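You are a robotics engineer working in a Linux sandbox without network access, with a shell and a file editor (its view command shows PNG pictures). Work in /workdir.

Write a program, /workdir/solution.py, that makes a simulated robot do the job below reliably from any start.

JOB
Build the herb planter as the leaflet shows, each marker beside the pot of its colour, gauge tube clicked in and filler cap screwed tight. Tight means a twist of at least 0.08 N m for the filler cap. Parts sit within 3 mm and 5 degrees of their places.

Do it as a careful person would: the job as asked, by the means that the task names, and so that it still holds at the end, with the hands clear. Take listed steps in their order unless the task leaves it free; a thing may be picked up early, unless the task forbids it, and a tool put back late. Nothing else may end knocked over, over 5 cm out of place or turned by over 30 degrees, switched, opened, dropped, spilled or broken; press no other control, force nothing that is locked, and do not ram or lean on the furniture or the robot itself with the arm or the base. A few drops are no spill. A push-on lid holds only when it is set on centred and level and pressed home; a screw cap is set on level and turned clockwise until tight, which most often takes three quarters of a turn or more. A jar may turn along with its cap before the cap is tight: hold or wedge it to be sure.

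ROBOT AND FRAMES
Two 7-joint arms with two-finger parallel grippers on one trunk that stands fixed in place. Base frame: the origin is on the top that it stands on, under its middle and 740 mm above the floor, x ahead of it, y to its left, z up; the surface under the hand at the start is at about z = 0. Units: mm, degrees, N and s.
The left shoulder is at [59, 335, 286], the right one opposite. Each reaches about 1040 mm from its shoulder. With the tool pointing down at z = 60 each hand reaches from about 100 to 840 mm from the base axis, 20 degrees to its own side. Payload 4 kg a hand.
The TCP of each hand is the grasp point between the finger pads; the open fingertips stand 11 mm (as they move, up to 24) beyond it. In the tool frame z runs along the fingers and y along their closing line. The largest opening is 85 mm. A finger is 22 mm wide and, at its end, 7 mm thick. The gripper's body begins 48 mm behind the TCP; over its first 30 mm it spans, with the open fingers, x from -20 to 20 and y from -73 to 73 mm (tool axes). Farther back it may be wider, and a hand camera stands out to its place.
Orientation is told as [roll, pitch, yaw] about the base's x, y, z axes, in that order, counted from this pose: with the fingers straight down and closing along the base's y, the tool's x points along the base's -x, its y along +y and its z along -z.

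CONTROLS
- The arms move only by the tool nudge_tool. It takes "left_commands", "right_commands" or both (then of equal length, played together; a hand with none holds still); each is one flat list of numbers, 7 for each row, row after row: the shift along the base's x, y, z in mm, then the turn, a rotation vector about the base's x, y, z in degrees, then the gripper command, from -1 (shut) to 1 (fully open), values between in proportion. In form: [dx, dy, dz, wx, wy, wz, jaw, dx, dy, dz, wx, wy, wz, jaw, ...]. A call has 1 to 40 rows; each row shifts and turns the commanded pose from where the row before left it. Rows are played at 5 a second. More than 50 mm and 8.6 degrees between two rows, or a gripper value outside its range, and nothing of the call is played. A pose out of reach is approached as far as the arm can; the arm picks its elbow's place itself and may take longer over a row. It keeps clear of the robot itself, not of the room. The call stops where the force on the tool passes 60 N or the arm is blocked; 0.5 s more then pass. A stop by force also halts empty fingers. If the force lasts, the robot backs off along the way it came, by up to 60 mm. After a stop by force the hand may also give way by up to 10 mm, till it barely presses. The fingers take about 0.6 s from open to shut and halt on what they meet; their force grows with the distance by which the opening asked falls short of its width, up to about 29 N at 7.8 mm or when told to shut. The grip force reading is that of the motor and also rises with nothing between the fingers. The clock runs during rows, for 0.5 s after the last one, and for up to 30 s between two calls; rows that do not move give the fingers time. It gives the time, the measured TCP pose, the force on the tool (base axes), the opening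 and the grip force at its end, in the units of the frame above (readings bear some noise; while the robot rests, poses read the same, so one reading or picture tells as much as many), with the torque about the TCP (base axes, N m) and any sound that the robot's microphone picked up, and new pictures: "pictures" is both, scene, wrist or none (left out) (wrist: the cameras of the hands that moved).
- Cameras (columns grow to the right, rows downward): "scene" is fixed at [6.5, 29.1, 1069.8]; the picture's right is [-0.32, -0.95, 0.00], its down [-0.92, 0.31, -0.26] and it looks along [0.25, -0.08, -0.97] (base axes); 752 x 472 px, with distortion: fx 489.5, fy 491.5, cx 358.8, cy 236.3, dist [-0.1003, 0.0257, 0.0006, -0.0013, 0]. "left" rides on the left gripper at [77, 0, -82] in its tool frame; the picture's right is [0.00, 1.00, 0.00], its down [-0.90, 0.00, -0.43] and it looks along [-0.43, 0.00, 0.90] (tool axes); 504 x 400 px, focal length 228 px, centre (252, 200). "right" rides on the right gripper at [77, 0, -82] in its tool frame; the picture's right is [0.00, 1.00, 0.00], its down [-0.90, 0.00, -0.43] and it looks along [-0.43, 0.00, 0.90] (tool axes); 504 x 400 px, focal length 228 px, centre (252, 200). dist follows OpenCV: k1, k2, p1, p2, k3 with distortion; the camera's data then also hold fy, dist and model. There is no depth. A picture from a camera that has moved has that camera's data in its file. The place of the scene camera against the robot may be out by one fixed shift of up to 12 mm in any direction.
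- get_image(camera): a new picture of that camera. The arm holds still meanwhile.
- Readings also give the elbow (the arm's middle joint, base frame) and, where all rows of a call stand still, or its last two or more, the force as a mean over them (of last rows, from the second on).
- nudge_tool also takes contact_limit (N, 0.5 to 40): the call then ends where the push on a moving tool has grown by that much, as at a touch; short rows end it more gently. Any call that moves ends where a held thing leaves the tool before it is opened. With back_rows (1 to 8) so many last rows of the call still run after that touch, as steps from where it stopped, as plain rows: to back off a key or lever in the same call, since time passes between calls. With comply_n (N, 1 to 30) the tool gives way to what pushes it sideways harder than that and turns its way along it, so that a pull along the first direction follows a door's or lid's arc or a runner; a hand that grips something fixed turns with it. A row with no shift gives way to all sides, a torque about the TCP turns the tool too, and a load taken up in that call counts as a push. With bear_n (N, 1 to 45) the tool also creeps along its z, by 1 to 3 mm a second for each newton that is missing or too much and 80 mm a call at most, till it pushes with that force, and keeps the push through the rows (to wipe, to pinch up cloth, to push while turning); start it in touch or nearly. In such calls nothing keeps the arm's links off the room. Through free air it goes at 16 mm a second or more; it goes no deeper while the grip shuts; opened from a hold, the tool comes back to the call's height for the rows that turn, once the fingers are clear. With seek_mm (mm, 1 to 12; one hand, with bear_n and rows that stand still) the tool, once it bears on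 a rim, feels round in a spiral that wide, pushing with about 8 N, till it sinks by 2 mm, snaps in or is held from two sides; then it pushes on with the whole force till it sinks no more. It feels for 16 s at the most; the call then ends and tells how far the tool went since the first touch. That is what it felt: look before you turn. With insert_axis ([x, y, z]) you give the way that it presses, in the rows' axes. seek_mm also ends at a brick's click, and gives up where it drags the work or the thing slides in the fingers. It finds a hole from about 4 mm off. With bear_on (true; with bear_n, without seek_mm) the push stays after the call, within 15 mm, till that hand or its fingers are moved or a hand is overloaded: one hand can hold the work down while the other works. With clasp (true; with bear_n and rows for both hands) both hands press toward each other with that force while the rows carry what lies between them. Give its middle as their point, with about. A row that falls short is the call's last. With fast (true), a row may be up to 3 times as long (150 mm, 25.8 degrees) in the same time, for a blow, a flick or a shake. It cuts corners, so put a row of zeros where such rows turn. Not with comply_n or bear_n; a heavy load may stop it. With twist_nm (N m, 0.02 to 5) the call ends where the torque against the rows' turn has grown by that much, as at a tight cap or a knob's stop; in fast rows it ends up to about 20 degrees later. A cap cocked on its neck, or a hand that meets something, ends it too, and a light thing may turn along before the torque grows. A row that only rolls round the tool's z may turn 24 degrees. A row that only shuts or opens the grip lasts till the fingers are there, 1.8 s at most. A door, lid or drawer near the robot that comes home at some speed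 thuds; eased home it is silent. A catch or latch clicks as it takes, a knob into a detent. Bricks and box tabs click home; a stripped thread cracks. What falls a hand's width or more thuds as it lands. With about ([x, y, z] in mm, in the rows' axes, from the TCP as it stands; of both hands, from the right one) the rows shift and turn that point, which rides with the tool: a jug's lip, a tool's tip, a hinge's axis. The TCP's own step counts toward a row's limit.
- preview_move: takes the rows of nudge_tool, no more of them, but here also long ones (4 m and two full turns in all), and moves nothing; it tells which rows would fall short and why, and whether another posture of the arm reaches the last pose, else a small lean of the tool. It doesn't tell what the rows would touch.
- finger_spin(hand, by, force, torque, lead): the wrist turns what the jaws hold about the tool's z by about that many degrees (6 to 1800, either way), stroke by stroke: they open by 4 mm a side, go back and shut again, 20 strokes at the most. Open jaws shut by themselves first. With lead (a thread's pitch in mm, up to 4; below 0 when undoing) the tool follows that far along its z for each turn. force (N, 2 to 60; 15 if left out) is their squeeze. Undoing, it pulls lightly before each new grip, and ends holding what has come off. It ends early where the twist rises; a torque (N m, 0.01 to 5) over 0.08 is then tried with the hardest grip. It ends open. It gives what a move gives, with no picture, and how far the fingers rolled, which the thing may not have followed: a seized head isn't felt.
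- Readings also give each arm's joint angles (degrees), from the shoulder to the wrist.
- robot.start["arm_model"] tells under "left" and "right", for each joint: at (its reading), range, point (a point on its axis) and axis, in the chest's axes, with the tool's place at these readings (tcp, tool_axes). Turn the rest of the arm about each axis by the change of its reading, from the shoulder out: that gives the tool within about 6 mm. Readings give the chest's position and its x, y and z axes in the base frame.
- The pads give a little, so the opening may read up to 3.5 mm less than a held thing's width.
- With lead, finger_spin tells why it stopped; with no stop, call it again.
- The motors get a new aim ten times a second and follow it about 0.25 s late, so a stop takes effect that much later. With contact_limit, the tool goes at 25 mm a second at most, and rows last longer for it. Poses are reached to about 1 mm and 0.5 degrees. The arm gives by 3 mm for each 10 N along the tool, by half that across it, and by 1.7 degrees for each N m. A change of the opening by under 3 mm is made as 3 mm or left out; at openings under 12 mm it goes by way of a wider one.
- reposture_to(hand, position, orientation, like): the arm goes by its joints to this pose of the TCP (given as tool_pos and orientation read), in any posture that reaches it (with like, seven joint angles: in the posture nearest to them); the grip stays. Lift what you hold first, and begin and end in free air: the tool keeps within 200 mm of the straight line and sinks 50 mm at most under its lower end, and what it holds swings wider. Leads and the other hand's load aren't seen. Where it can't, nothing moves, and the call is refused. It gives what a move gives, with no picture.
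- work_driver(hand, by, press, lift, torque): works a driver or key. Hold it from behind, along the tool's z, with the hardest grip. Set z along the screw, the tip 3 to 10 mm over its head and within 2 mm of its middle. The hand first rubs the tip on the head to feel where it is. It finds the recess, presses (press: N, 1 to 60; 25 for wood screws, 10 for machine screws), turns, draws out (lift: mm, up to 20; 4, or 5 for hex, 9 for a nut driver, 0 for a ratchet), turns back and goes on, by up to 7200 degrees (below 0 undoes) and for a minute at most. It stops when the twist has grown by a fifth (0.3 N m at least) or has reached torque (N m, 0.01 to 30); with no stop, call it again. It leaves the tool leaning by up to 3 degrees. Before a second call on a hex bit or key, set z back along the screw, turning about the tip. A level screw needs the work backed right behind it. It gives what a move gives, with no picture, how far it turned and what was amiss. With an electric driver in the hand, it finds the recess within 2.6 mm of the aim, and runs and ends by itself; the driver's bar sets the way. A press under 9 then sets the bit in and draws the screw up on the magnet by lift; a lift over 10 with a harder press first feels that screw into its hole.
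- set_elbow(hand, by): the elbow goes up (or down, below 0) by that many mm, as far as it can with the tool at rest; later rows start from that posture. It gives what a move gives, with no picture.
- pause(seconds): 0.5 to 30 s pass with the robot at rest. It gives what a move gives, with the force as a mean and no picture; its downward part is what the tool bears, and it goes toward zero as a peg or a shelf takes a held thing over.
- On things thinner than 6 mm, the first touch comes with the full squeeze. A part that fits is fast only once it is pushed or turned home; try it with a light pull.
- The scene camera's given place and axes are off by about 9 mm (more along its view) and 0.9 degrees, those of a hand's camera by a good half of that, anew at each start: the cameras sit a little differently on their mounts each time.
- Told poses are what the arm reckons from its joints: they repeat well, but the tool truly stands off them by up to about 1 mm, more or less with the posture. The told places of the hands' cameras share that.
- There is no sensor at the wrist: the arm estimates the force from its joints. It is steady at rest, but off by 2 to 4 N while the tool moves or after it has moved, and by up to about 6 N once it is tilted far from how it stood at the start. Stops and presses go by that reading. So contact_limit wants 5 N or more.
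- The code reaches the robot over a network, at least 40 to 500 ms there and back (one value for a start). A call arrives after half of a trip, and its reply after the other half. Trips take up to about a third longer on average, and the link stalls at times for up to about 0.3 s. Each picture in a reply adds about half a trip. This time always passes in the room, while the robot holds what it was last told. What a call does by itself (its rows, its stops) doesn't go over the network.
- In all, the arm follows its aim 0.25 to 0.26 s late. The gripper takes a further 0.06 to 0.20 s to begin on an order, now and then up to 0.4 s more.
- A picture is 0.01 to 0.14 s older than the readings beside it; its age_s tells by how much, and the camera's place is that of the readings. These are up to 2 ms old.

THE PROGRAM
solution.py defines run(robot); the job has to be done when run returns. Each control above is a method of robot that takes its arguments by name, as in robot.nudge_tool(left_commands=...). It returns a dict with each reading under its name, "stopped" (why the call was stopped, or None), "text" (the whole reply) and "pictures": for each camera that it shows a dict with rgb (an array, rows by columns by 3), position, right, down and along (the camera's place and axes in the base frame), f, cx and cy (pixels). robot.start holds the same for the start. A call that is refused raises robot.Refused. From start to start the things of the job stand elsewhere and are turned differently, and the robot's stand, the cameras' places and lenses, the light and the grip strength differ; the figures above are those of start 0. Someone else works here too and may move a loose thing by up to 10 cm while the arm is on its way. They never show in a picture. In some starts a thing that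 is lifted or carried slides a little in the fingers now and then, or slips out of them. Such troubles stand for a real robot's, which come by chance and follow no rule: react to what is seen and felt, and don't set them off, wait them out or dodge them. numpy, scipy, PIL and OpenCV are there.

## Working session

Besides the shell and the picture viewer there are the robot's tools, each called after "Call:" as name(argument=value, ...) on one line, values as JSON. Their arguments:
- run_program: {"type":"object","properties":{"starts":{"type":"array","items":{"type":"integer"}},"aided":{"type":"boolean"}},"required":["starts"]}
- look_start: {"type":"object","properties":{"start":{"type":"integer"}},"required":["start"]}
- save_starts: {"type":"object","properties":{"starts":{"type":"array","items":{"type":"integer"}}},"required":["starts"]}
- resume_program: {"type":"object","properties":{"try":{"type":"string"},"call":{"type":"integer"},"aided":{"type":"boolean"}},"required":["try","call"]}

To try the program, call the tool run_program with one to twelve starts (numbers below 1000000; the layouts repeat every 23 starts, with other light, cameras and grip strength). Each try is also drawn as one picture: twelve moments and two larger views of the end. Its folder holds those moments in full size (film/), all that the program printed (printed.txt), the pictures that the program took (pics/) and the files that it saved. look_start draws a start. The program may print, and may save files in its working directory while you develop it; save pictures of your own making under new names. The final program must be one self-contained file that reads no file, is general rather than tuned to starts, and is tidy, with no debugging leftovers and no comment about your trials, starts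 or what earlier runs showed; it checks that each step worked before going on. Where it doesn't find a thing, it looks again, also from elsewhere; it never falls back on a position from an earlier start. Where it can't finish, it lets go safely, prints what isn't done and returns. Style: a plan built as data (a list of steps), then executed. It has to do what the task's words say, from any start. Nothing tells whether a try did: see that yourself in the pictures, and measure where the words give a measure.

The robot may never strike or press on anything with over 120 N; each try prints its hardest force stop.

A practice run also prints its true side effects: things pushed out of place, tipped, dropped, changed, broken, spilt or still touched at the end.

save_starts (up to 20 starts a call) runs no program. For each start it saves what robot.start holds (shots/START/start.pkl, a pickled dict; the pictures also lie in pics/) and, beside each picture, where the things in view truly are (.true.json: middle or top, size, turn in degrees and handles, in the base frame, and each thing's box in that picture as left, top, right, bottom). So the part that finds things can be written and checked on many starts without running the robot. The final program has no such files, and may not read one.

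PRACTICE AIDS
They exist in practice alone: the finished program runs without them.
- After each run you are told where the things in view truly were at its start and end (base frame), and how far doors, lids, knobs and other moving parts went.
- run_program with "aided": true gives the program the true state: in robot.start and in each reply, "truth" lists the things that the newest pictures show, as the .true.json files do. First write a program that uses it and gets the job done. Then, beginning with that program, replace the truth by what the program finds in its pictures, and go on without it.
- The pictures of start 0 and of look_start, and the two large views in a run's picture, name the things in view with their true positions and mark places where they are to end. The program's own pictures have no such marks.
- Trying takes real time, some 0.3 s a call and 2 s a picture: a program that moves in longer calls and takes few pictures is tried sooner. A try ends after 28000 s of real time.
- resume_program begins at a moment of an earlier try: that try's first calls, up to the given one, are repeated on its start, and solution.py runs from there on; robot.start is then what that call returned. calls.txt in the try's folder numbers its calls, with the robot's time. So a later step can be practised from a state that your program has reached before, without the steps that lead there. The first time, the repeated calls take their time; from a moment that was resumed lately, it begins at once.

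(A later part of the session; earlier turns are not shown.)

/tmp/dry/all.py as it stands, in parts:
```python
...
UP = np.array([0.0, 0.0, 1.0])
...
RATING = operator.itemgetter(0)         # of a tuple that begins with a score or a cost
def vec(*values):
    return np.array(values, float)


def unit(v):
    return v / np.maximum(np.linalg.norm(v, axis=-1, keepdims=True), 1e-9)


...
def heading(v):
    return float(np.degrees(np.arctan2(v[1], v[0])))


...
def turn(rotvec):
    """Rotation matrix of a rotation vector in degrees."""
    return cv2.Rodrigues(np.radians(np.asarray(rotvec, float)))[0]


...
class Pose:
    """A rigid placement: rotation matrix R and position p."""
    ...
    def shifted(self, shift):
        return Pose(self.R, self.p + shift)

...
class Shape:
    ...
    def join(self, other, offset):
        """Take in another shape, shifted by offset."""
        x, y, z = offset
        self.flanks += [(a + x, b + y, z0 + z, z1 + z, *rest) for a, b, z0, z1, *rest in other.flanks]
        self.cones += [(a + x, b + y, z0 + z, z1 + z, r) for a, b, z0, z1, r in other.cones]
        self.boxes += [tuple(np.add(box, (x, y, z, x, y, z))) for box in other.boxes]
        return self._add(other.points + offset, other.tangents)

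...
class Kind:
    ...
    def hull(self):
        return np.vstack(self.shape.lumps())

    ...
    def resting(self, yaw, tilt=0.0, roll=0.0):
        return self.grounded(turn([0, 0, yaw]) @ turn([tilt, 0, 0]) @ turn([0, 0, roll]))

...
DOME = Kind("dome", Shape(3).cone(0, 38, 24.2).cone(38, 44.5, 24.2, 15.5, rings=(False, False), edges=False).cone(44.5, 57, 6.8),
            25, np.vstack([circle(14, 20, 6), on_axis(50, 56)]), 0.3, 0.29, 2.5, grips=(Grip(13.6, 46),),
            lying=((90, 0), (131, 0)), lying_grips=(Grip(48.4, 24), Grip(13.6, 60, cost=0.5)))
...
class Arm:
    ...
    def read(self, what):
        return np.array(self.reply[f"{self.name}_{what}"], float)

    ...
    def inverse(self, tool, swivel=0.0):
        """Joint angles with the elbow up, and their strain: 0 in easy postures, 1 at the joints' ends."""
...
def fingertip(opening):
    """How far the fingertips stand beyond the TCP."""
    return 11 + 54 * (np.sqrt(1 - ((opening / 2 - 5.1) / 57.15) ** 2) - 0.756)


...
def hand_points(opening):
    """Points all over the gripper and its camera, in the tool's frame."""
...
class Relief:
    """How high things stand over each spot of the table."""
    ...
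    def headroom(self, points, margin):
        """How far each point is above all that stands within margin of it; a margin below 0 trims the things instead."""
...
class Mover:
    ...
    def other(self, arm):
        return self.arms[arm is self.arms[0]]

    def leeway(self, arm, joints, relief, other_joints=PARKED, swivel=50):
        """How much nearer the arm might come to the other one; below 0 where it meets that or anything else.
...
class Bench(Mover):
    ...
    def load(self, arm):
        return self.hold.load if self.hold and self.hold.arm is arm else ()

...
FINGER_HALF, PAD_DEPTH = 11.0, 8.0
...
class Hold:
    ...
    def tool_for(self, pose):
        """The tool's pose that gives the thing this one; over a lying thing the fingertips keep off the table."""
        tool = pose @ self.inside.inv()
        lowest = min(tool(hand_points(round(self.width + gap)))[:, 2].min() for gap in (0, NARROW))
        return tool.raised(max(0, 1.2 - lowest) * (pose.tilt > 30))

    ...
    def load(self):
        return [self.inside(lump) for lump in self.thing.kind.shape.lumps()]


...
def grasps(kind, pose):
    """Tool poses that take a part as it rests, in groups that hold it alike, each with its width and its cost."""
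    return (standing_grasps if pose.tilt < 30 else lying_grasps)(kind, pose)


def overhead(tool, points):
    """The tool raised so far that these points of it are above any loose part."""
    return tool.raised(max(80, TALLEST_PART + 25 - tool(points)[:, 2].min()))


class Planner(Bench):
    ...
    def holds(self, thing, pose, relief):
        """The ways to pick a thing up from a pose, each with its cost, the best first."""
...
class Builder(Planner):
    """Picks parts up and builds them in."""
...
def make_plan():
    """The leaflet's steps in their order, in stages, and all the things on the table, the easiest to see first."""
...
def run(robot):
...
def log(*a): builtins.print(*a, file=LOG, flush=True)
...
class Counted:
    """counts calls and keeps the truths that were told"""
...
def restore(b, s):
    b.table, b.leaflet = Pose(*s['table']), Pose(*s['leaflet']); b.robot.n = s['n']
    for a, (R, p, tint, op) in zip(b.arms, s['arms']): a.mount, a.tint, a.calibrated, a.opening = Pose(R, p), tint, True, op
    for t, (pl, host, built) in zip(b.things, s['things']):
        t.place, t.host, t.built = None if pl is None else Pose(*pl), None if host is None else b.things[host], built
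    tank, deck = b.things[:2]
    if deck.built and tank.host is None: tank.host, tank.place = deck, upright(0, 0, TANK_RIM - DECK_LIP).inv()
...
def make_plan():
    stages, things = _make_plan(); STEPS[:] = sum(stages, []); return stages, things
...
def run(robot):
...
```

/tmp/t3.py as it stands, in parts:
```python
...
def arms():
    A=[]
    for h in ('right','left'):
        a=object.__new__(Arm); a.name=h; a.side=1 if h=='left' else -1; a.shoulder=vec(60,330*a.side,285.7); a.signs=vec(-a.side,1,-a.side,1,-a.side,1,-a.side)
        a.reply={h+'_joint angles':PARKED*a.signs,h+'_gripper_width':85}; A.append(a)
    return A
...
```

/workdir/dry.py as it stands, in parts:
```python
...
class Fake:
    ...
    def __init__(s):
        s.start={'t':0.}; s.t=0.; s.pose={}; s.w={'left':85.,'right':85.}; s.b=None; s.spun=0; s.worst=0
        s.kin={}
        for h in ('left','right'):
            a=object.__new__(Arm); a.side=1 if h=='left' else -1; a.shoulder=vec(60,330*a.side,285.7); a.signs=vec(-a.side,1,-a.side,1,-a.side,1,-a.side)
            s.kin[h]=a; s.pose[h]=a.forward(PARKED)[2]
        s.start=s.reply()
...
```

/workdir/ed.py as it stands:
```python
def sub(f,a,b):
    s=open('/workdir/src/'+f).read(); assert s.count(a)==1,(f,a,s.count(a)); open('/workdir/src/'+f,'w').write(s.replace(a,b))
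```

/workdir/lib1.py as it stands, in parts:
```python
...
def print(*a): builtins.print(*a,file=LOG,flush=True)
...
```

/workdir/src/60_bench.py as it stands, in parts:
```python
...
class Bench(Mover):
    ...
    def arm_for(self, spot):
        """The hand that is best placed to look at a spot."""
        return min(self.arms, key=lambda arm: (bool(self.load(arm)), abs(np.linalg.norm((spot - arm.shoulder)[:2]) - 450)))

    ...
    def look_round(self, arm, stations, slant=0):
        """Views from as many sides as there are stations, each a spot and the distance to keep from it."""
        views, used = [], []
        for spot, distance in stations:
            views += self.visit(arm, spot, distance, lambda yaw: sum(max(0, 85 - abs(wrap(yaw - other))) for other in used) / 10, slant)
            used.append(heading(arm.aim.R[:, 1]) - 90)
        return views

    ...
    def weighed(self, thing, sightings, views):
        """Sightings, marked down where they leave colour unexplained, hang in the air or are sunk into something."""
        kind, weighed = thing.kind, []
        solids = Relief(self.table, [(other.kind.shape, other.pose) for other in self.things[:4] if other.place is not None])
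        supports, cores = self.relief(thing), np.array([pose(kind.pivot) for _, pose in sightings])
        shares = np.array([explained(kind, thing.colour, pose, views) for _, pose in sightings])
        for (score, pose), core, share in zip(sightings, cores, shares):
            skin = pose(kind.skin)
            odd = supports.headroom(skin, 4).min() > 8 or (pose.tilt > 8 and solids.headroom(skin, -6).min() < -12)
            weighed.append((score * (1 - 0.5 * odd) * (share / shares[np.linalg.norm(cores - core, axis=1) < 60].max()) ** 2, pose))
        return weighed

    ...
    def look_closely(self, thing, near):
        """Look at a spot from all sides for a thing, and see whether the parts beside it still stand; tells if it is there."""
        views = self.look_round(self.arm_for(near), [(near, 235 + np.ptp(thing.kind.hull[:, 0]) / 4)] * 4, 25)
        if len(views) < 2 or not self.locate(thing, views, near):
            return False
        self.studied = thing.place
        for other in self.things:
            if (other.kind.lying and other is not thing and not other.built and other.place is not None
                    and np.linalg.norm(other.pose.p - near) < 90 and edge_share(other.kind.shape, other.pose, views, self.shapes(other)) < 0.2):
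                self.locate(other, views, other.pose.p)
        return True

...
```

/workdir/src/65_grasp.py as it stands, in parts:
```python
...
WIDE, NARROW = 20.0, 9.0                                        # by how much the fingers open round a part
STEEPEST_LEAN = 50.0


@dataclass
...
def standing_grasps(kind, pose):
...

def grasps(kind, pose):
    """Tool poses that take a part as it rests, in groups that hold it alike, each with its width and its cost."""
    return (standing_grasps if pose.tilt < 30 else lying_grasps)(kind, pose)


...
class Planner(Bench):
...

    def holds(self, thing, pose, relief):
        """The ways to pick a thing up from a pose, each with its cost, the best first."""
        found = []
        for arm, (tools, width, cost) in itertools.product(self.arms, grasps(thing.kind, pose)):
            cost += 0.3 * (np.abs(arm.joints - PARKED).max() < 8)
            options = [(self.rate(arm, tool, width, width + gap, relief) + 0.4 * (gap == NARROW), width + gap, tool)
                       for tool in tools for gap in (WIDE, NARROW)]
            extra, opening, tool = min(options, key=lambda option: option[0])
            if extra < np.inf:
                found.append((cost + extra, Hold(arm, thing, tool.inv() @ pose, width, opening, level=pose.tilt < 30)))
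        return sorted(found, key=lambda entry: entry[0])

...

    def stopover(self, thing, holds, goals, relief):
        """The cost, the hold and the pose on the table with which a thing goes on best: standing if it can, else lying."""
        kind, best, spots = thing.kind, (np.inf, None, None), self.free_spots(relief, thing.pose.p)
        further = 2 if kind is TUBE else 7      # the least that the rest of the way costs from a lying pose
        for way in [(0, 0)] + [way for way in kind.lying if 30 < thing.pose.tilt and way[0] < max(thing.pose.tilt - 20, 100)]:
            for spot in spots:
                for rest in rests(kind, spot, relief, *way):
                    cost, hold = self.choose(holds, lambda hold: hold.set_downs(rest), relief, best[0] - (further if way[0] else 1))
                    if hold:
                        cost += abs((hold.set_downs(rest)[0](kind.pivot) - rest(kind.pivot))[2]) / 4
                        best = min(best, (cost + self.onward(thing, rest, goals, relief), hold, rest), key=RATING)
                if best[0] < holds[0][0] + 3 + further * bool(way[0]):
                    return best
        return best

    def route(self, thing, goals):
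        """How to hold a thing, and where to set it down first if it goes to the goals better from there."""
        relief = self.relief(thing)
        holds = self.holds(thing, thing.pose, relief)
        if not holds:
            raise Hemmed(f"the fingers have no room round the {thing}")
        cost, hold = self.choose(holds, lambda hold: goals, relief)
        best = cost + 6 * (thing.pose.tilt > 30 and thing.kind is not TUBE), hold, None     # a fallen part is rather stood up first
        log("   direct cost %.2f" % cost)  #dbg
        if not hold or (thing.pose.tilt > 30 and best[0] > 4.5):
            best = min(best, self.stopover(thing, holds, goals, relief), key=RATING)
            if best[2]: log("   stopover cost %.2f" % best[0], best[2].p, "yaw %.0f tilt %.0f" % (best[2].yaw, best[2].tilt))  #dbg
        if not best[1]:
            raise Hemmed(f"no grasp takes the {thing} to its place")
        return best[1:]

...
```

```bash
cd /workdir; for s in 60 61 62 64 65 66 52; do echo "== $s"; grep -E "TROUBLE|GIVEN|CRASH|END|drag|INJECTED|UNCONF|OUT OF|visit:|HANGS|DROPPED|side step|refuge|short|thud|crack|tank shares|WATCH" runs/026_start$s/log.txt | cut -c1-170 | head -30;  grep -E "unhand" runs/026_start$s/log.txt | awk '{printf "%s ",$2}'; echo; done; awk '/^STEP 12/,0' runs/026_start52/log.txt | grep -vE "check|empty|foot seen|open T|in hand|colours" | cut -c1-230 | head -120
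```

```text
== 60
  tank shares ['0.66', '0.64', '0.71', '0.63', '0.75', '0.73', '0.80', '0.70', '0.58', '0.60', '0.59', '0.63']
  TROUBLE the dome was not found
END 473 1300.4 undone []
-0.08 0.02 0.02 0.08 0.16 0.58 
== 61
  tank shares ['0.61', '0.56', '0.59', '0.51', '0.56', '0.53', '0.53', '0.59', '0.60']
END 446 1080.4 undone []
0.11 0.14 0.22 0.09 0.46 
== 62
  tank shares ['0.65', '0.67', '0.65', '0.71', '0.70', '0.74', '0.75', '0.70', '0.67', '0.73', '0.69']
END 436 1117.7 undone []
0.03 0.06 0.14 0.55 
== 64
  tank shares ['0.68', '0.70', '0.70', '0.61', '0.58', '0.60', '0.66', '0.71', '0.74']
END 454 1161.7 undone []
0.01 0.02 0.02 0.86 
== 65
  tank shares ['0.66', '0.71', '0.71', '0.44', '0.52', '0.47', '0.47', '0.69', '0.72']
  TROUBLE the yellow marker was not found
END 463 1216.1 undone []
-0.02 0.14 0.47 
== 66
  tank shares ['0.73', '0.76', '0.47', '0.55', '0.55', '0.80', '0.77', '0.74', '0.78']
      [83 reposture_to t=267] heard: thud | stopped (right hand): the held thing left the tool; the commanded pose is now the measured one
  TROUBLE the right arm was stopped: stopped (right hand): the held thing left the tool; the commanded pose is now the measured one
  DROPPED at [ 495.  -222.7  155.7]
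END 460 1197.9 undone []
-0.08 -0.12 0.02 0.10 0.39 
== 52
  tank shares ['0.66', '0.65', '0.72', '0.60', '0.59', '0.56', '0.61', '0.79', '0.61', '0.73', '0.77']
      [117 nudge_tool t=316] heard: thud | stopped in row 5 (right hand): the held thing left the tool; the commanded pose is now the measured one
  TROUBLE the right arm was stopped: stopped in row 5 (right hand): the held thing left the tool; the commanded pose is now the measured one
  DROPPED at [ 488.6 -508.   194.7]
  TROUBLE the right arm was stopped: stopped in row 5 (right hand): the held thing left the tool; the commanded pose is now the measured one
  DROPPED at [ 471.6 -527.   145.8]
      [390 nudge_tool t=1038] heard: thud | stopped in row 5 (right hand): the held thing left the tool; the commanded pose is now the measured one
  TROUBLE the right arm was stopped: stopped in row 5 (right hand): the held thing left the tool; the commanded pose is now the measured one
  DROPPED at [193.  235.9 172.7]
  TROUBLE the fingers have no room round the dome
   drag left [154.1 396.5  79.8] [ -0. -40.   0.]
  TROUBLE the fingers have no room round the dome
   drag left [156.1 388.8  79.8] [ -0. -40.   0.]
  TROUBLE the fingers have no room round the dome
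   drag left [148.4 402.1  79.8] [ -0. -40.   0.]
  TROUBLE the fingers have no room round the dome
   drag left [154.1 396.5  79.8] [ 20.  -34.6   0. ]
WATCHDOG 627 3416.0963866710663
0.05 0.09 0.97 
STEP 12 dome call 380 t 1017 cpu 131 real 1903
   direct cost 0.22
   right at [194.3 236.9   0.9] tilt 0 lean 0 width 13.6 opening 33.6 [ 76.7  49.9   0.   74.1  -0.   56.  -91.7]
    refit dome 1 share 0.52 moved [-1.  -1.1 -1.1  0.  -0.  -0. ] z -0.2
    refit dome 2 share 0.40 moved [-0.1  0.  -0.8 -0.   0.  -0. ] z -1.1
    shut on 13.6 36.3 left -0.3 [ 0.2 -0.4 -0.1  0.2  0.1 -0. ]
    goal cost 0.10 rise 13 [ 17.2  14.9   0.  123.7  -0.   41.5 -44.9]
      [390 nudge_tool t=1038] heard: thud | stopped in row 5 (right hand): the held thing left the tool; the commanded pose is now the measured one
  TROUBLE the right arm was stopped: stopped in row 5 (right hand): the held thing left the tool; the commanded pose is now the measured one
  DROPPED at [193.  235.9 172.7]
   sighted dome 3 0.46 [142.9 386.6  25.3] 16 131 | 0.42 [142.7 386.8  25.2] 16 129 | 0.33 [145.1 385.1  25.6] 0 0
   sighted dome 4 0.56 [141.5 385.9  22.8] 16 131 | 0.50 [141.1 386.2  21.2] 15 131 | 0.34 [138.5 394.   28. ] -139 131
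  TROUBLE the fingers have no room round the dome
   drag left [154.1 396.5  79.8] [ -0. -40.   0.]
      [408 nudge_tool t=1092] stopped in row 8 (left hand): TOUCH
   sighted dome 3 0.51 [125.5 401.4  23.2] 31 90 | 0.44 [125.4 401.5  22.7] 31 94 | 0.42 [119.7 411.3  23.4] -150 90
   sighted dome 6 0.36 [125.3 401.5  22.7] 31 90 | 0.31 [125.3 401.6  22.4] 31 94 | 0.30 [119.5 411.4  23.1] -150 90
   sighted dome 15 0.24 [125.5 401.3  23.8] 31 90 | 0.24 [ 263.8 -104.1   87.6] -10 90 | 0.22 [ 262.9 -104.    86.1] -10 89
   sighted dome 24 0.30 [ 321.2 -251.4   86.1] 167 90 | 0.22 [ 321.3 -251.2   85.9] 167 89 | 0.21 [ 341.1 -161.6   87.5] 68 90
   sighted dome 4 0.26 [ 338.3 -220.7   89.1] -14 90 | 0.25 [ 319.1 -216.2   89.3] -14 90 | 0.24 [ 327.9 -217.3   88.4] -105 90
  TROUBLE the fingers have no room round the dome
   drag left [156.1 388.8  79.8] [ -0. -40.   0.]
   sighted dome 3 0.23 [109.7 411.8  26.7] -122 131 | 0.22 [110.6 411.3  26.5] -123 133 | 0.17 [125.3 401.2  23.4] 31 90
   sighted dome 6 0.18 [125.2 401.4  22.8] 31 90 | 0.16 [109.8 411.5  26.9] -121 131 | 0.16 [125.1 401.5  22.3] 31 92
   sighted dome 15 0.27 [ 321.3 -205.5   91.2] -12 90 | 0.26 [ 256.7 -100.3   90.2] -148 131 | 0.24 [ 263.9 -104.7   87.2] -8 86
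   sighted dome 4 0.20 [ 327.5 -162.6   89.2] 54 131 | 0.20 [ 328.5 -225.1   91.2] 167 131 | 0.20 [ 315.2 -203.6   90.1] 0 0
   sighted dome 24 0.22 [ 340.9 -161.4   88. ] 68 90 | 0.21 [ 326.2 -166.9   85.8] -103 90 | 0.20 [ 310.9 -249.    87.1] 167 90
   sighted dome 4 0.19 [ 324.8 -205.2   90.3] 77 90 | 0.17 [ 336.7 -159.7   90.9] 73 90 | 0.16 [ 348.9 -153.6   91.1] 165 131
  TROUBLE the fingers have no room round the dome
   drag left [148.4 402.1  79.8] [ -0. -40.   0.]
   sighted dome 3 0.44 [125.2 380.3  24.9] 28 131 | 0.40 [124.9 381.   23.4] 28 130 | 0.37 [124.9 378.8  23.9] 0 0
   sighted dome 6 0.32 [125.  380.7  23.9] 28 131 | 0.29 [124.7 381.1  22.9] 28 130 | 0.26 [125.2 378.4  24. ] -0 0
   sighted dome 15 0.23 [ 266.1 -104.8   88.5] -14 90 | 0.22 [125.7 380.4  26.3] 30 131 | 0.21 [ 266.1 -104.7   89.5] -13 91
   sighted dome 4 0.18 [ 280.5 -132.4   89.9] -163 132 | 0.17 [ 277.2 -131.9   91.8] -162 131 | 0.17 [ 249.  -140.7   92.4] -49 131
   sighted dome 24 0.23 [125.8 380.3  26.4] 31 131 | 0.21 [ 325.1 -252.2   87. ] 167 90 | 0.20 [ 314.2 -249.7   85.8] 167 90
  TROUBLE the fingers have no room round the dome
   drag left [154.1 396.5  79.8] [ 20.  -34.6   0. ]
   sighted dome 3 0.17 [124.6 380.7  24.9] 31 131 | 0.15 [124.6 380.7  24.8] 31 130 | 0.14 [116.  367.5  25.4] -148 90
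   sighted dome 6 0.15 [112.7 370.4  22.9] -149 90 | 0.15 [112.  368.6  22.2] -145 95 | 0.12 [124.3 381.   24.4] 31 131
WATCHDOG 627 3416.0963866710663
```

View /workdir/runs/026_start52/film.png

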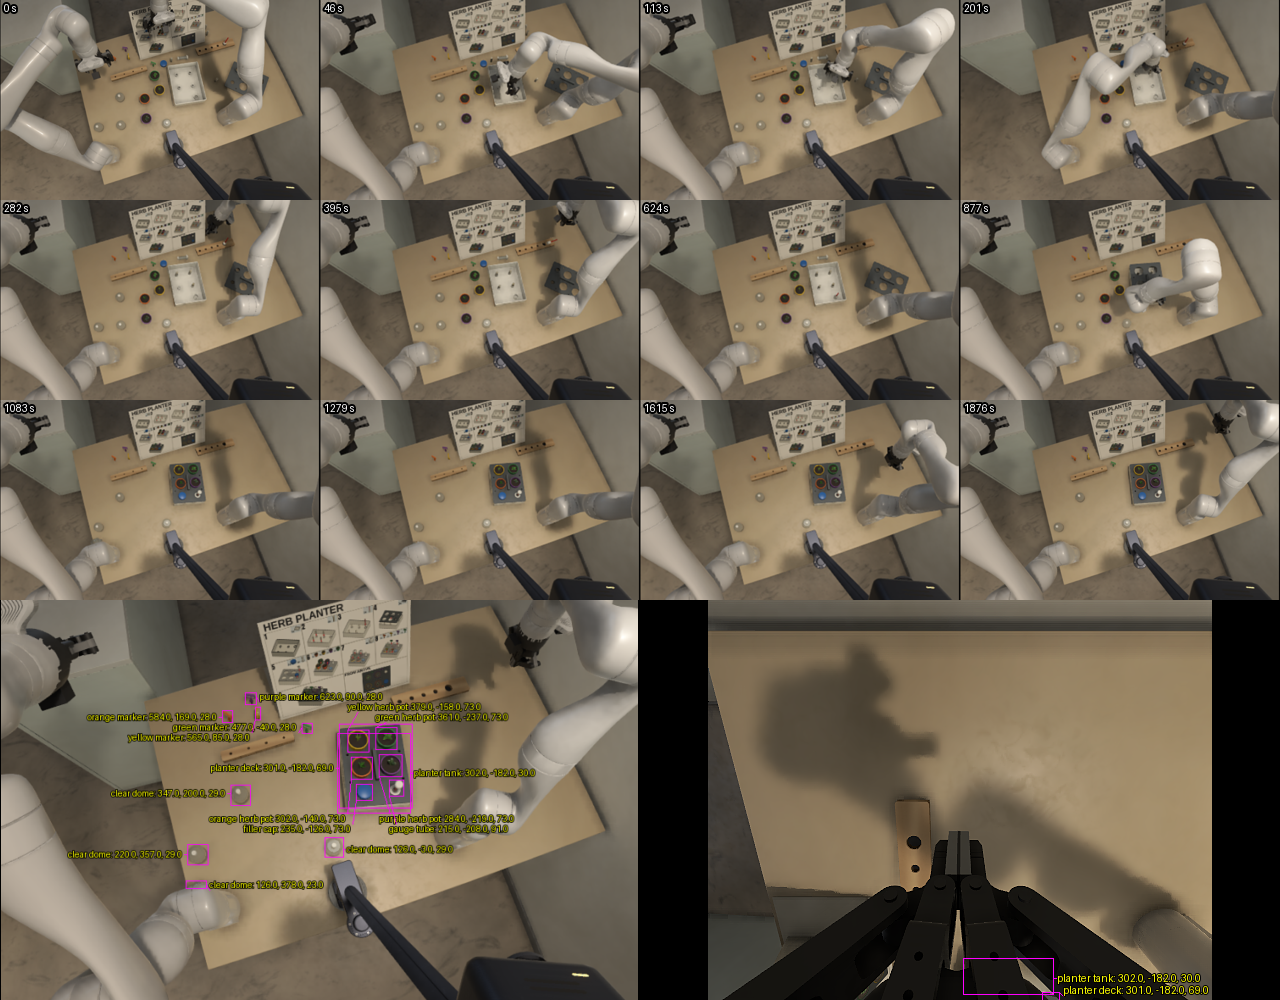

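```bash
cd /workdir; cat > /tmp/t18.py <<'E'
import sys,os; sys.argv=['x']
exec(open('/workdir/dry.py').read())
LOG=open('/tmp/dry/t18.txt','w')
def builder(run_,n):
    _,things=make_plan(); b=Builder(Counted(Fake()),things); restore(b,pickle.load(open('/workdir/runs/%s/state%02d.pkl'%(run_,n),'rb'))); return b
ROLLS=[(0,)]
def lying_grasps(kind, pose):
    floor, skin = pose(kind.hull)[:, 2].min(), pose(kind.skin)
    level = [turn(pose.R[:,2]*r)@unit(np.cross(pose.R[:, 2], UP)) for r in ROLLS[0]] if pose.tilt < 165 else [pose.R @ turn(UP * a)[0] for a in range(0, 180, 30)]
    for grip in kind.lying_grips:
        lines = level if grip.across is None else [pose.R[:, grip.across]]
        for line, side, lean in itertools.product(lines, (1, -1), range(-60, 61, 10)):
            if abs(line[2]) > 0.62 or (grip.across == 2 and abs(lean) > 20):
                continue
            x = unit(np.cross(UP, side * line))
            R = np.column_stack([x, side * line, np.cross(x, side * line)]) @ turn([0, lean, 0])
            tips = pose(UP * grip.at) + R[:, 2] * grip.depth
            tips[2] = max(tips[2], floor * (floor > 3) + 1.5 + FINGER_HALF * abs(R[2, 0]) + (grip.width / 2 + 12) * abs(R[2, 1]))
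            local = (skin - tips) @ R
            between = local[(np.abs(local[:, 0]) < FINGER_HALF + 0.5) & (local[:, 2] < 0), 1]
            if len(between) and abs(np.ptp(between) - grip.width) < 1.5:
                yield [Pose(R, tips - R[:, 2] * fingertip(grip.width))], grip.width, grip.cost + (lean / 90) ** 2 + 3 * abs(line[2])
b=builder('026_start52',12); thing=[t for t in b.things if t.kind is DOME and abs(t.pose.p[0]-194)<5][0]
relief=b.relief(thing)
def show(pose):
    out=[]
    for ROLLS[0] in ((0,),(0,12,-12,24,-24),(0,12,-12,24,-24,36,-36)):
        h=b.holds(thing,pose,relief); out.append((round(h[0][0],1),h[0][1].arm.name,h[0][1].width,round(180-h[0][1].tool_for(pose).tilt)) if h else None)
    return out
for (x,y),hd,tilt in (((141.5,386),16,131),((125.5,401),31,90),((125,380),28,131)):
    pose=DOME.resting(hd+90,tilt).shifted((x,y,0)); print(x,y,round(heading(pose.R[:,2])),show(pose))
rng=np.random.default_rng(0); res=[]; t0=time.time()
for k in range(60):
    if time.time()-t0>70: break
    a=rng.uniform(-110,50); r=rng.uniform(76,125); p=vec(60+r*np.cos(np.radians(a)),330+r*np.sin(np.radians(a)),0)
    pose=DOME.resting(rng.uniform(0,360),rng.choice([90,131])).shifted(p); o=show(pose); res.append([x is not None for x in o])
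print(len(res),np.mean(res,0))
E
timeout 200 python3 /tmp/t18.py
```

```text
141.5 386 16 [(1.6, 'left', 48.4, 40), (1.5, 'left', 48.4, 43), (1.5, 'left', 48.4, 43)]
125.5 401 31 [(1.1, 'left', 13.6, 40), (1.1, 'left', 13.6, 40), (1.1, 'left', 13.6, 40)]
125 380 28 [(2.1, 'left', 48.4, 40), (1.9, 'left', 48.4, 41), (1.9, 'left', 48.4, 41)]
60 [0.5 0.7 0.8]
```

```bash
cd /workdir; sed -i 's/DOME.resting(hd+90,tilt)/DOME.resting(hd,tilt)/; s/range(60)/range(0)/' /tmp/t18.py; cat >> /tmp/t18.py <<'E'
for (x,y),hd,tilt in (((141.5,386),16,131),((125.5,401),31,90),((125,380),28,131)):
    pose=DOME.resting(hd,tilt).shifted((x,y,0)); ROLLS[0]=(24,-24,36,-36); a=b.arms[1]; print('--')
    for tools,width,cost in grasps(DOME,pose):
        t=tools[0]; q,st=a.inverse(t); hand=np.vstack([hand_points(round(width)),hand_points(round(width+9))]); ab=overhead(t,hand); qa,sa=a.inverse(ab)
        fingers,body=t(hand[hand[:,2]>-35]),t(hand[hand[:,2]<=-35])
        if st<1.3 and relief.headroom(body,6).min()>0: print(width,t.R[:,2].round(2),'st %.1f %.1f'%(st,sa),'lee %.0f %.0f'%(b.leeway(a,q,relief),b.leeway(a,qa,relief)),'f %.0f b %.0f above %.0f'%(relief.headroom(fingers,0).min(),relief.headroom(body,6).min(),relief.headroom(ab(hand),14).min()),q)
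E
timeout 200 python3 /tmp/t18.py 2>&1 | head -60; ls runs/026_start52 | grep hunt_dome
```

```text
numpy/_core/fromnumeric.py:3860: RuntimeWarning: Mean of empty slice.
  return _methods._mean(a, axis=axis, dtype=dtype,
numpy/_core/_methods.py:144: RuntimeWarning: invalid value encountered in scalar divide
  ret = ret.dtype.type(ret / rcount)
141.5 386 -74 [None, None, (3.1, 'left', 48.4, 55)]
125.5 401 -59 [None, None, (3.8, 'left', 13.6, 37)]
125 380 -62 [None, None, None]
0 nan
--
48.4 [ 0.2 -0.8 -0.6] st 0.5 0.6 lee 550 550 f 5 b 25 above -274 [ 81.1  53.5  -7.  132.7  24.7  48.8 147.5]
48.4 [ 0.1 -0.9 -0.5] st 0.5 0.6 lee 550 550 f 4 b 17 above -272 [ 75.2  61.1 -12.  124.7  24.7  60.5 146.2]
48.4 [ 0.2 -0.6 -0.7] st 0.9 0.7 lee -1 -1 f 5 b 15 above -277 [ 88.6  46.7   0.  140.9  24.8  36.2 -31.3]
48.4 [ 0.1 -0.7 -0.7] st 0.7 0.5 lee -1 550 f 5 b 33 above -269 [  89.9   46.9    9.5  139.1   13.    35.9 -145.3]
48.4 [ 0.2 -0.8 -0.6] st 0.4 0.6 lee -1 -1 f 5 b 25 above -271 [ 101.    54.6   15.3  133.6    6.7   42.7 -142.5]
48.4 [ 0.3 -0.8 -0.5] st 0.3 0.6 lee -1 -1 f 4 b 17 above -270 [ 109.4   62.9   19.1  127.8    2.5   50.1 -140.7]
48.4 [ 0.1 -0.7 -0.7] st 0.7 0.5 lee 550 550 f 5 b 15 above -269 [ 82.7  46.5   0.  139.1  21.7  38.   23.7]
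48.4 [ 0.2 -0.8 -0.6] st 0.5 0.6 lee 550 550 f 3 b 18 above 110 [ 84.3  54.7   0.  130.1  17.7  50.2 145.4]
48.4 [ 0.1 -0.9 -0.5] st 0.6 0.6 lee 550 550 f 3 b 10 above 110 [ 80.6  61.3   0.  122.4  14.7  59.8 149.2]
48.4 [ 0.2 -0.7 -0.7] st 0.6 0.5 lee -1 550 f 3 b 10 above 110 [ 88.5  48.8   0.  138.   22.5  40.3 -41.2]
48.4 [-0.6  0.1 -0.8] st 0.6 0.3 lee 548 550 f 3 b 3 above -262 [  3.7  43.    0.  138.  -15.   38.1 -44.3]
48.4 [-0.5 -0.  -0.8] st 0.9 0.5 lee 550 550 f 3 b 18 above -259 [ 13.9  38.8   0.  141.4 -11.8  32.5 -55.3]
48.4 [-0.4 -0.2 -0.9] st 1.2 0.6 lee 550 550 f 4 b 28 above -259 [ 25.8  35.9   0.  143.7  -5.9  28.4 -70.7]
48.4 [-0.3 -0.3 -0.9] st 1.3 0.7 lee 550 550 f 6 b 43 above -259 [ 38.8  34.9   0.  144.9   2.7  26.6 -90. ]
48.4 [-0.2 -0.4 -0.9] st 1.3 0.7 lee 550 550 f 4 b 40 above -262 [  52.1   35.9    0.   144.7   11.3   27.5 -109.6]
48.4 [-0.1 -0.5 -0.8] st 1.1 0.6 lee 550 550 f 3 b 35 above -262 [  64.5   38.8    0.   143.1   17.3   30.8 -125.7]
48.4 [ 0.  -0.6 -0.8] st 0.8 0.5 lee 550 550 f 3 b 31 above -262 [  75.5   43.1    0.   140.4   20.    35.7 -137.2]
48.4 [ 0.2 -0.7 -0.7] st 0.5 0.4 lee 550 550 f 3 b 25 above -262 [  84.8   48.6    0.   136.8   20.8   41.5 -145.1]
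48.4 [ 0.3 -0.8 -0.6] st 0.6 0.4 lee -1 550 f 3 b 18 above -261 [  93.    55.     0.6  132.6   20.1   47.5 -149.8]
48.4 [ 0.4 -0.8 -0.5] st 0.5 0.5 lee -1 -1 f 3 b 10 above -261 [ 103.8   62.1    6.   128.    15.1   52.4 -147.4]
48.4 [ 0.2 -0.7 -0.7] st 0.5 0.4 lee 550 550 f 3 b 10 above -262 [ 84.8  48.6   0.  136.8  20.8  41.5  34.9]
48.4 [ 0.  -0.6 -0.8] st 0.8 0.5 lee 550 550 f 3 b 30 above -262 [ 75.5  43.1   0.  140.4  20.   35.7  42.8]
48.4 [-0.1 -0.5 -0.8] st 1.1 0.6 lee 550 550 f 3 b 35 above -262 [ 64.5  38.8   0.  143.1  17.3  30.8  54.3]
48.4 [-0.2 -0.4 -0.9] st 1.3 0.7 lee 550 550 f 4 b 40 above -262 [ 52.1  35.9   0.  144.7  11.3  27.5  70.4]
48.4 [-0.3 -0.3 -0.9] st 1.3 0.7 lee 550 550 f 6 b 43 above -259 [ 38.8  34.9   0.  144.9   2.7  26.6  90. ]
48.4 [-0.4 -0.2 -0.9] st 1.2 0.6 lee 550 550 f 4 b 40 above -259 [ 25.8  35.9   0.  143.7  -5.9  28.4 109.3]
48.4 [-0.5 -0.  -0.8] st 0.9 0.5 lee 550 550 f 3 b 26 above -259 [ 13.9  38.8   0.  141.4 -11.8  32.5 124.7]
48.4 [-0.6  0.1 -0.8] st 0.6 0.3 lee 548 550 f 3 b 11 above -262 [  3.7  43.    0.  138.  -15.   38.1 135.7]
--
48.4 [-0.1 -0.5 -0.9] st 1.0 0.5 lee 550 550 f 3 b 37 above -261 [  63.7   37.9    0.   142.5    9.3   30.5 -127.6]
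48.4 [-0.  -0.6 -0.8] st 0.6 0.3 lee 550 550 f 3 b 32 above -261 [  73.6   42.3    0.   138.3   12.4   37.2 -138.5]
48.4 [ 0.1 -0.7 -0.7] st 0.5 0.3 lee 550 550 f 3 b 26 above -261 [  81.6   47.8    0.   133.5   13.8   44.3 -145.7]
48.4 [ 0.2 -0.8 -0.6] st 0.6 0.5 lee 550 550 f 3 b 19 above -263 [  88.9   54.2    0.9  128.4   13.7   51.4 -149.7]
48.4 [ 0.3 -0.8 -0.5] st 0.5 0.6 lee -1 -1 f 3 b 11 above -264 [  98.3   61.2    5.9  123.    10.1   57.7 -147.9]
48.4 [ 0.1 -0.7 -0.7] st 0.1 0.0 lee 550 550 f 3 b 11 above -261 [ 81.6  47.8   0.  133.5  13.8  44.3  34.3]
48.4 [-0.  -0.6 -0.8] st 0.6 0.3 lee 550 550 f 3 b 31 above -261 [ 73.6  42.3   0.  138.3  12.4  37.2  41.5]
48.4 [-0.1 -0.5 -0.9] st 1.0 0.5 lee 550 550 f 3 b 37 above -261 [ 63.7  37.9   0.  142.5   9.3  30.5  52.4]
48.4 [-0.7  0.  -0.8] st 0.6 0.3 lee 550 550 f 3 b 0 above -252 [ 14.1  43.4   0.  137.7 -15.2  39.5 -64.3]
48.4 [-0.6 -0.1 -0.8] st 0.6 0.2 lee 550 550 f 3 b 12 above -252 [ 25.3  41.2   0.  138.1 -10.8  37.8 -76.7]
48.4 [-0.5 -0.3 -0.8] st 0.6 0.2 lee 550 550 f 3 b 26 above -248 [ 36.7  40.7   0.  137.6  -5.5  37.6 -90.3]
48.4 [-0.4 -0.5 -0.8] st 0.4 0.1 lee 550 550 f 3 b 30 above -249 [  47.8   41.3    0.   136.1   -0.1   39.7 -103.4]
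48.4 [-0.3 -0.6 -0.8] st 0.2 0.0 lee 550 550 f 3 b 27 above -245 [  58.1   43.5    0.   133.8    4.5   43.2 -114.9]
48.4 [-0.2 -0.7 -0.7] st 0.0 0.0 lee 550 550 f 3 b 23 above -244 [  67.4   46.9    0.   130.9    7.8   47.6 -124.1]
48.4 [-0.1 -0.8 -0.6] st 0.1 0.0 lee 550 550 f 3 b 17 above -248 [  75.7   51.5    0.   127.5   10.2   52.7 -131.3]
48.4 [ 0.1 -0.8 -0.5] st 0.2 0.1 lee 550 550 f 3 b 11 above -248 [  83.1   56.8    0.   123.8   11.8   58.1 -136.7]
48.4 [ 0.2 -0.9 -0.4] st 0.3 0.3 lee 550 550 f 2 b 4 above -251 [  89.6   62.8    0.   119.8   12.9   63.7 -140.6]
48.4 [-0.1 -0.8 -0.6] st 0.0 0.0 lee 550 550 f 3 b 7 above -248 [ 75.7  51.5   0.  127.5  10.2  52.7  48.7]
48.4 [-0.2 -0.7 -0.7] st 0.0 0.0 lee 550 550 f 3 b 23 above -244 [ 67.4  46.9   0.  130.9   7.8  47.6  55.9]
48.4 [-0.3 -0.6 -0.8] st 0.2 0.0 lee 550 550 f 3 b 27 above -245 [ 58.1  43.5   0.  133.8   4.5  43.2  65.1]
48.4 [-0.4 -0.5 -0.8] st 0.4 0.1 lee 550 550 f 3 b 30 above -249 [ 47.8  41.3   0.  136.1  -0.1  39.7  76.6]
48.4 [-0.5 -0.3 -0.8] st 0.6 0.2 lee 550 550 f 3 b 32 above -248 [ 36.7  40.7   0.  137.6  -5.5  37.6  89.7]
ov131_hunt_dome.jpg
ov132_hunt_dome.jpg
ov133_hunt_dome.jpg
ov134_hunt_dome.jpg
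```

```bash
cd /workdir; python3 - <<'E'
from ed import sub
sub('65_grasp.py','''STEEPEST_LEAN = 50.0
''','''STEEPEST_LEAN = 50.0
ROLLS = (12, -12, 24, -24, 36, -36)                             # of the hand about a lying part that it cannot take level
''')
sub('65_grasp.py','''def lying_grasps(kind, pose):
    floor, skin = pose(kind.hull)[:, 2].min(), pose(kind.skin)
    level = [unit(np.cross(pose.R[:, 2], UP))] if pose.tilt < 165 else [pose.R @ turn(UP * a)[0] for a in range(0, 180, 30)]
    for grip in kind.lying_grips:
        lines = level if grip.across is None else [pose.R[:, grip.across]]
        for line, side, lean in itertools.product(lines, (1, -1), range(-60, 61, 10)):
            if abs(line[2]) > 0.42 or (grip.across == 2 and abs(lean) > 20):
''','''def lying_grasps(kind, pose, rolls):
    floor, skin, axis = pose(kind.hull)[:, 2].min(), pose(kind.skin), pose.R[:, 2]
    if pose.tilt < 165:
        crosswise = [turn(axis * roll) @ unit(np.cross(axis, UP)) for roll in rolls]
    else:
        crosswise = [pose.R @ turn(UP * a)[0] for a in range(0, 180, 30)]
    for grip in kind.lying_grips:
        lines = crosswise if grip.across is None else [pose.R[:, grip.across]]
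        for line, side, lean in itertools.product(lines, (1, -1), range(-60, 61, 10)):
            if (grip.across is not None and abs(line[2]) > 0.42) or (grip.across == 2 and abs(lean) > 20):
''')
sub('65_grasp.py','''def grasps(kind, pose):
    """Tool poses that take a part as it rests, in groups that hold it alike, each with its width and its cost."""
    return (standing_grasps if pose.tilt < 30 else lying_grasps)(kind, pose)
''','''def grasps(kind, pose, rolls):
    """Tool poses that take a part as it rests, in groups that hold it alike, each with its width and its cost."""
    return standing_grasps(kind, pose) if pose.tilt < 30 else lying_grasps(kind, pose, rolls)
''')
sub('65_grasp.py','''    def holds(self, thing, pose, relief):''','''    def holds(self, thing, pose, relief, rolls=(0,)):''')
sub('65_grasp.py','''grasps(thing.kind, pose)):''','''grasps(thing.kind, pose, rolls)):''')
sub('65_grasp.py','''        holds = self.holds(thing, thing.pose, relief)
        if not holds:
            raise Hemmed''','''        holds = self.holds(thing, thing.pose, relief) or self.holds(thing, thing.pose, relief, ROLLS)
        if not holds:
            raise Hemmed''')
sub('60_bench.py','''        views = self.look_round(self.arm_for(near), [(near, 235 + np.ptp(thing.kind.hull[:, 0]) / 4)] * 4, 25)
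''','''        arm, stations = self.arm_for(near), [(near, 235 + np.ptp(thing.kind.hull[:, 0]) / 4)] * 4
        views = self.look_round(arm, stations, 25)
        if len(views) < 2:
            views += self.look_round(self.other(arm), stations, 25)
''')
sub('60_bench.py','''        solids = Relief(self.table, [(other.kind.shape, other.pose) for other in self.things[:4] if other.place is not None])
''','''        solids = Relief(self.table, [(other.kind.shape, other.pose) for other in self.things
                                     if other.place is not None and (other.built or other in self.things[:4])])
''')
E
cat > /tmp/t19.py <<'E'
import sys,os; args=sys.argv[1:]; sys.argv=['x']
exec(open('/workdir/dry.py').read())
_restore=restore
for case in (((141.5,386),16,131),((125.5,401),31,90),((125,380),28,131)):
    RESUME,LAST=('026_start52',12),12
    LOG=open('/tmp/dry/t19.txt','w'); f=Fake(); t0=time.time()
    def restore(b,s):
        _restore(b,s)
        t=[t for t in b.things if t.kind is DOME and abs(t.pose.p[0]-194)<5][0]
        (x,y),yaw,tilt=case; t.place=b.studied=DOME.resting(yaw,tilt).shifted((x,y,0))
        arm=b.arm_for(t.pose.p); st=[(vec(x,y,23),247)]*4
        print('views',arm.name,len(b.look_round(arm,st,25)),len(b.look_round(b.other(arm),st,25)))
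    ATTEMPTS=2
    run(f); print(case,'%.0fs'%(time.time()-t0)); print(''.join([l for l in open('/tmp/dry/t19.txt') if not any(k in l for k in ('refit','held','check','lowered','empty','foot','in hand','open T'))][:24]))
E
timeout 280 python3 /tmp/t19.py 2>&1 | cut -c1-200
```

```text
views right 4 4
((141.5, 386), 16, 131) 2s
STEP 12 dome call 389 t 45 cpu 1 real 1
   direct cost inf
  TROUBLE no grasp takes the dome to its place
   drag left [154.  396.6  83.8] [ -0. -40.   0.]
CRASH Traceback (most recent call last):
  File "/tmp/dry/all.py", line 2246, in run
    try: _run(robot)
         ~~~~^^^^^^^
  File "/tmp/dry/all.py", line 2126, in run
    builder.carry_out_all(alike)
    ~~~~~~~~~~~~~~~~~~~~~^^^^^^^
  File "/tmp/dry/all.py", line 2056, in carry_out_all
    self.carry_out(step)
    ~~~~~~~~~~~~~~^^^^^^
  File "/tmp/dry/all.py", line 2234, in carry_out
    try: _carry_out(b, step)
         ~~~~~~~~~~^^^^^^^^^
  File "/tmp/dry/all.py", line 2040, in carry_out
    self.recover(step, trouble)
    ~~~~~~~~~~~~^^^^^^^^^^^^^^^
  File "/tmp/dry/all.py", line 2018, in recover
    self.drag(thing)
    ~~~~~~~~~^^^^^^^
  File "/tmp/dry/all.py", line 1913, in drag

views right 0 4
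((125.5, 401), 31, 90) 7s
STEP 12 dome call 384 t 28 cpu 3 real 2
   direct cost inf
   stopover cost 13.23 [343.3  39.1  24.2] yaw 150 tilt 90
   left at [112.6 422.4  24.2] tilt 90 lean 37 width 13.6 opening 33.6 [ 40.8  42.1   0.  137.3   6.8  37.8  76.7]
    shut on 13.6 29.0 left 0.0 [ 0.  0.  0. -0.  0.  0.]
    goal cost 0.27 rise 7 [-45.3  37.2   0.  114.2 -18.1  32.6 -59.1]
    set down, left 0.0
   direct cost 3.05
   stopover cost 2.92 [355.8  30.7  -0. ] yaw 0 tilt 0
   left at [343.3  39.1  23.9] tilt 90 lean 50 width 48.4 opening 68.4 [   5.8   55.7   19.6  110.9   43.6   45.5 -150.9]
    shut on 48.4 29.0 left 0.0 [ 0.  0.  0. -0.  0. -0.]
    goal cost 0.94 rise 7 [-26.6  57.4   0.   82.8  25.8  74.   25.7]
    set down, left 0.0
   direct cost 0.08
   right at [355.8  30.7  -0. ] tilt 0 lean 0 width 13.6 opening 33.6 [  50.6   38.1    0.   100.8    0.    41.1 -120.6]
    shut on 13.6 29.0 left 0.0 [0. 0. 0. 0. 0. 0.]
    goal cost 0.06 rise 13 [  17.2   14.8    0.   123.7   -0.    41.5 -119.9]
END 439 216.75302926598755 undone ['dome', 'dome', 'dome', 'green marker', 'purple marker', 'yellow marker', 'orange marker']

views right 0 4
((125, 380), 28, 131) 1s
STEP 12 dome call 384 t 10 cpu 10 real 10
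  TROUBLE the fingers have no room round the dome
   drag left [136.9 390.3  83.8] [ 20.  -34.6   0. ]
CRASH Traceback (most recent call last):
  File "/tmp/dry/all.py", line 2246, in run
    try: _run(robot)
         ~~~~^^^^^^^
  File "/tmp/dry/all.py", line 2126, in run
    builder.carry_out_all(alike)
    ~~~~~~~~~~~~~~~~~~~~~^^^^^^^
  File "/tmp/dry/all.py", line 2056, in carry_out_all
    self.carry_out(step)
    ~~~~~~~~~~~~~~^^^^^^
  File "/tmp/dry/all.py", line 2234, in carry_out
    try: _carry_out(b, step)
         ~~~~~~~~~~^^^^^^^^^
  File "/tmp/dry/all.py", line 2040, in carry_out
    self.recover(step, trouble)
    ~~~~~~~~~~~~^^^^^^^^^^^^^^^
  File "/tmp/dry/all.py", line 2018, in recover
    self.drag(thing)
    ~~~~~~~~~^^^^^^^
  File "/tmp/dry/all.py", line 1913, in drag
    arm.grip(0)
```

```bash
cd /workdir; tail -22 /tmp/dry/t19.txt | cut -c1-200
```

```text
         ~~~~~~~~~~^^^^^^^^^
  File "/tmp/dry/all.py", line 2040, in carry_out
    self.recover(step, trouble)
    ~~~~~~~~~~~~^^^^^^^^^^^^^^^
  File "/tmp/dry/all.py", line 2018, in recover
    self.drag(thing)
    ~~~~~~~~~^^^^^^^
  File "/tmp/dry/all.py", line 1913, in drag
    arm.grip(0)
    ~~~~~~~~^^^
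  File "/tmp/dry/all.py", line 515, in grip
    self.play([], hold=2)
    ~~~~~~~~~^^^^^^^^^^^^
  File "/tmp/dry/all.py", line 465, in play
    self.reply = self.robot.nudge_tool(**{f"{self.name}_commands": [float(x) for x in rows]}, **options)
                 ~~~~~~~~~~~~~~~~~~~~~^^^^^^^^^^^^^^^^^^^^^^^^^^^^^^^^^^^^^^^^^^^^^^^^^^^^^^^^^^^^^^^^^^
  File "/tmp/dry/all.py", line 2173, in call
    r = f(**k); s.t = r.get('t', s.t)
  File "<string>", line 33, in nudge_tool
AttributeError: 'Fake' object has no attribute 'width'

END 385 10.039310815093167 undone ['dome', 'dome', 'dome', 'dome', 'green marker', 'purple marker', 'yellow marker', 'orange marker']
```

```bash
cd /workdir; python3 - <<'E'
from ed import sub
sub('65_grasp.py','''    def stopover(self, thing, holds, goals, relief):
        """The cost, the hold and the pose on the table with which a thing goes on best: standing if it can, else lying."""
''','''    def stopover(self, thing, holds, goals, relief, ways):
        """The cost, the hold and the pose on the table with which a thing goes on best, resting in one of these ways."""
''')
sub('65_grasp.py','''        for way in [(0, 0)] + [way for way in kind.lying if 30 < thing.pose.tilt and way[0] < max(thing.pose.tilt - 20, 100)]:
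''','''        for way in ways:
''')
sub('65_grasp.py','''        if not hold or (thing.pose.tilt > 30 and best[0] > 4.5):
            best = min(best, self.stopover(thing, holds, goals, relief), key=RATING)
            if best[2]: log("   stopover cost %.2f" % best[0], best[2].p, "yaw %.0f tilt %.0f" % (best[2].yaw, best[2].tilt))  #dbg
''','''        lying = thing.kind.lying * (thing.pose.tilt > 30)
        handier = [way for way in lying if way[0] < max(thing.pose.tilt - 20, 100)]
        if not hold or (thing.pose.tilt > 30 and best[0] > 4.5):
            best = min(best, self.stopover(thing, holds, goals, relief, [(0, 0), *handier]), key=RATING)
        if not best[1]:
            best = self.stopover(thing, holds, goals, relief, lying[len(handier):])
        if best[2]: log("   stopover cost %.2f" % best[0], best[2].p, "yaw %.0f tilt %.0f" % (best[2].yaw, best[2].tilt))  #dbg
''')
E
sed -i 's/s.spun=0; s.worst=0/s.spun=0; s.worst=0; s.width=0; s.floor=None/' dry.py
timeout 280 python3 /tmp/t19.py 2>&1 | cut -c1-200 | grep -vE "shut on|set down"
```

```text
views right 4 4
((141.5, 386), 16, 131) 11s
STEP 12 dome call 389 t 45 cpu 1 real 1
   direct cost inf
   stopover cost 13.76 [402.1 310.2  43.2] yaw -60 tilt 131
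   left at [136.3 404.1  43.2] tilt 131 lean 55 width 48.4 opening 68.4 [ 84.3  54.7   0.  130.1  17.7  50.2 145.4]
    goal cost 0.93 rise 7 [ 8.9 54.9  0.  91.  14.4 74.6 12.1]
   direct cost inf
   stopover cost 10.22 [210.8 120.7  24.2] yaw 90 tilt 90
   right at [402.1 310.2  43. ] tilt 131 lean 30 width 48.4 opening 68.4 [ 71.3  56.3   0.   76.4  40.7  30.3 -73.8]
    goal cost 0.31 rise 7 [ 75.9  42.3   0.  102.4  19.3  34.1  88.2]
   direct cost 2.80
   stopover cost 2.70 [205.8 120.7  -0. ] yaw 0 tilt 0
   left at [210.8 120.7  23.9] tilt 90 lean 50 width 48.4 opening 68.4 [  -7.7   60.2   29.2  101.1    0.1   66.9 -146.4]
    goal cost 0.89 rise 7 [-54.6  50.5   0.  103.5   0.4  66.    0.3]
   direct cost 0.11
   right at [205.8 120.7   0. ] tilt 0 lean 0 width 13.6 opening 33.6 [  72.1   38.8    0.    99.3   -0.    41.9 -117.1]
    goal cost 0.09 rise 13 [ 17.2  14.8   0.  123.7  -0.   41.5 -74.9]
END 461 301.5470498848737 undone ['dome', 'dome', 'dome', 'green marker', 'purple marker', 'yellow marker', 'orange marker']

views right 0 4
((125.5, 401), 31, 90) 7s
STEP 12 dome call 384 t 28 cpu 12 real 12
   direct cost inf
   stopover cost 13.23 [343.3  39.1  24.2] yaw 150 tilt 90
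   left at [112.6 422.4  24.2] tilt 90 lean 37 width 13.6 opening 33.6 [ 40.8  42.1   0.  137.3   6.8  37.8  76.7]
    goal cost 0.27 rise 7 [-45.3  37.2   0.  114.2 -18.1  32.6 -59.1]
   direct cost 3.05
   stopover cost 2.92 [355.8  30.7  -0. ] yaw 0 tilt 0
   left at [343.3  39.1  23.9] tilt 90 lean 50 width 48.4 opening 68.4 [   5.8   55.7   19.6  110.9   43.6   45.5 -150.9]
    goal cost 0.94 rise 7 [-26.6  57.4   0.   82.8  25.8  74.   25.7]
   direct cost 0.08
   right at [355.8  30.7  -0. ] tilt 0 lean 0 width 13.6 opening 33.6 [  50.6   38.1    0.   100.8    0.    41.1 -120.6]
    goal cost 0.06 rise 13 [  17.2   14.8    0.   123.7   -0.    41.5 -119.9]
END 439 216.75302926598755 undone ['dome', 'dome', 'dome', 'green marker', 'purple marker', 'yellow marker', 'orange marker']

views right 0 4
((125, 380), 28, 131) 2s
STEP 12 dome call 384 t 10 cpu 19 real 19
  TROUBLE the fingers have no room round the dome
   drag left [136.9 390.3  83.8] [ 20.  -34.6   0. ]
  TROUBLE the fingers have no room round the dome
GIVEN UP the fingers have no room round the dome
END 400 57.26788700135633 undone ['dome', 'dome', 'dome', 'dome', 'green marker', 'purple marker', 'yellow marker', 'orange marker']
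```

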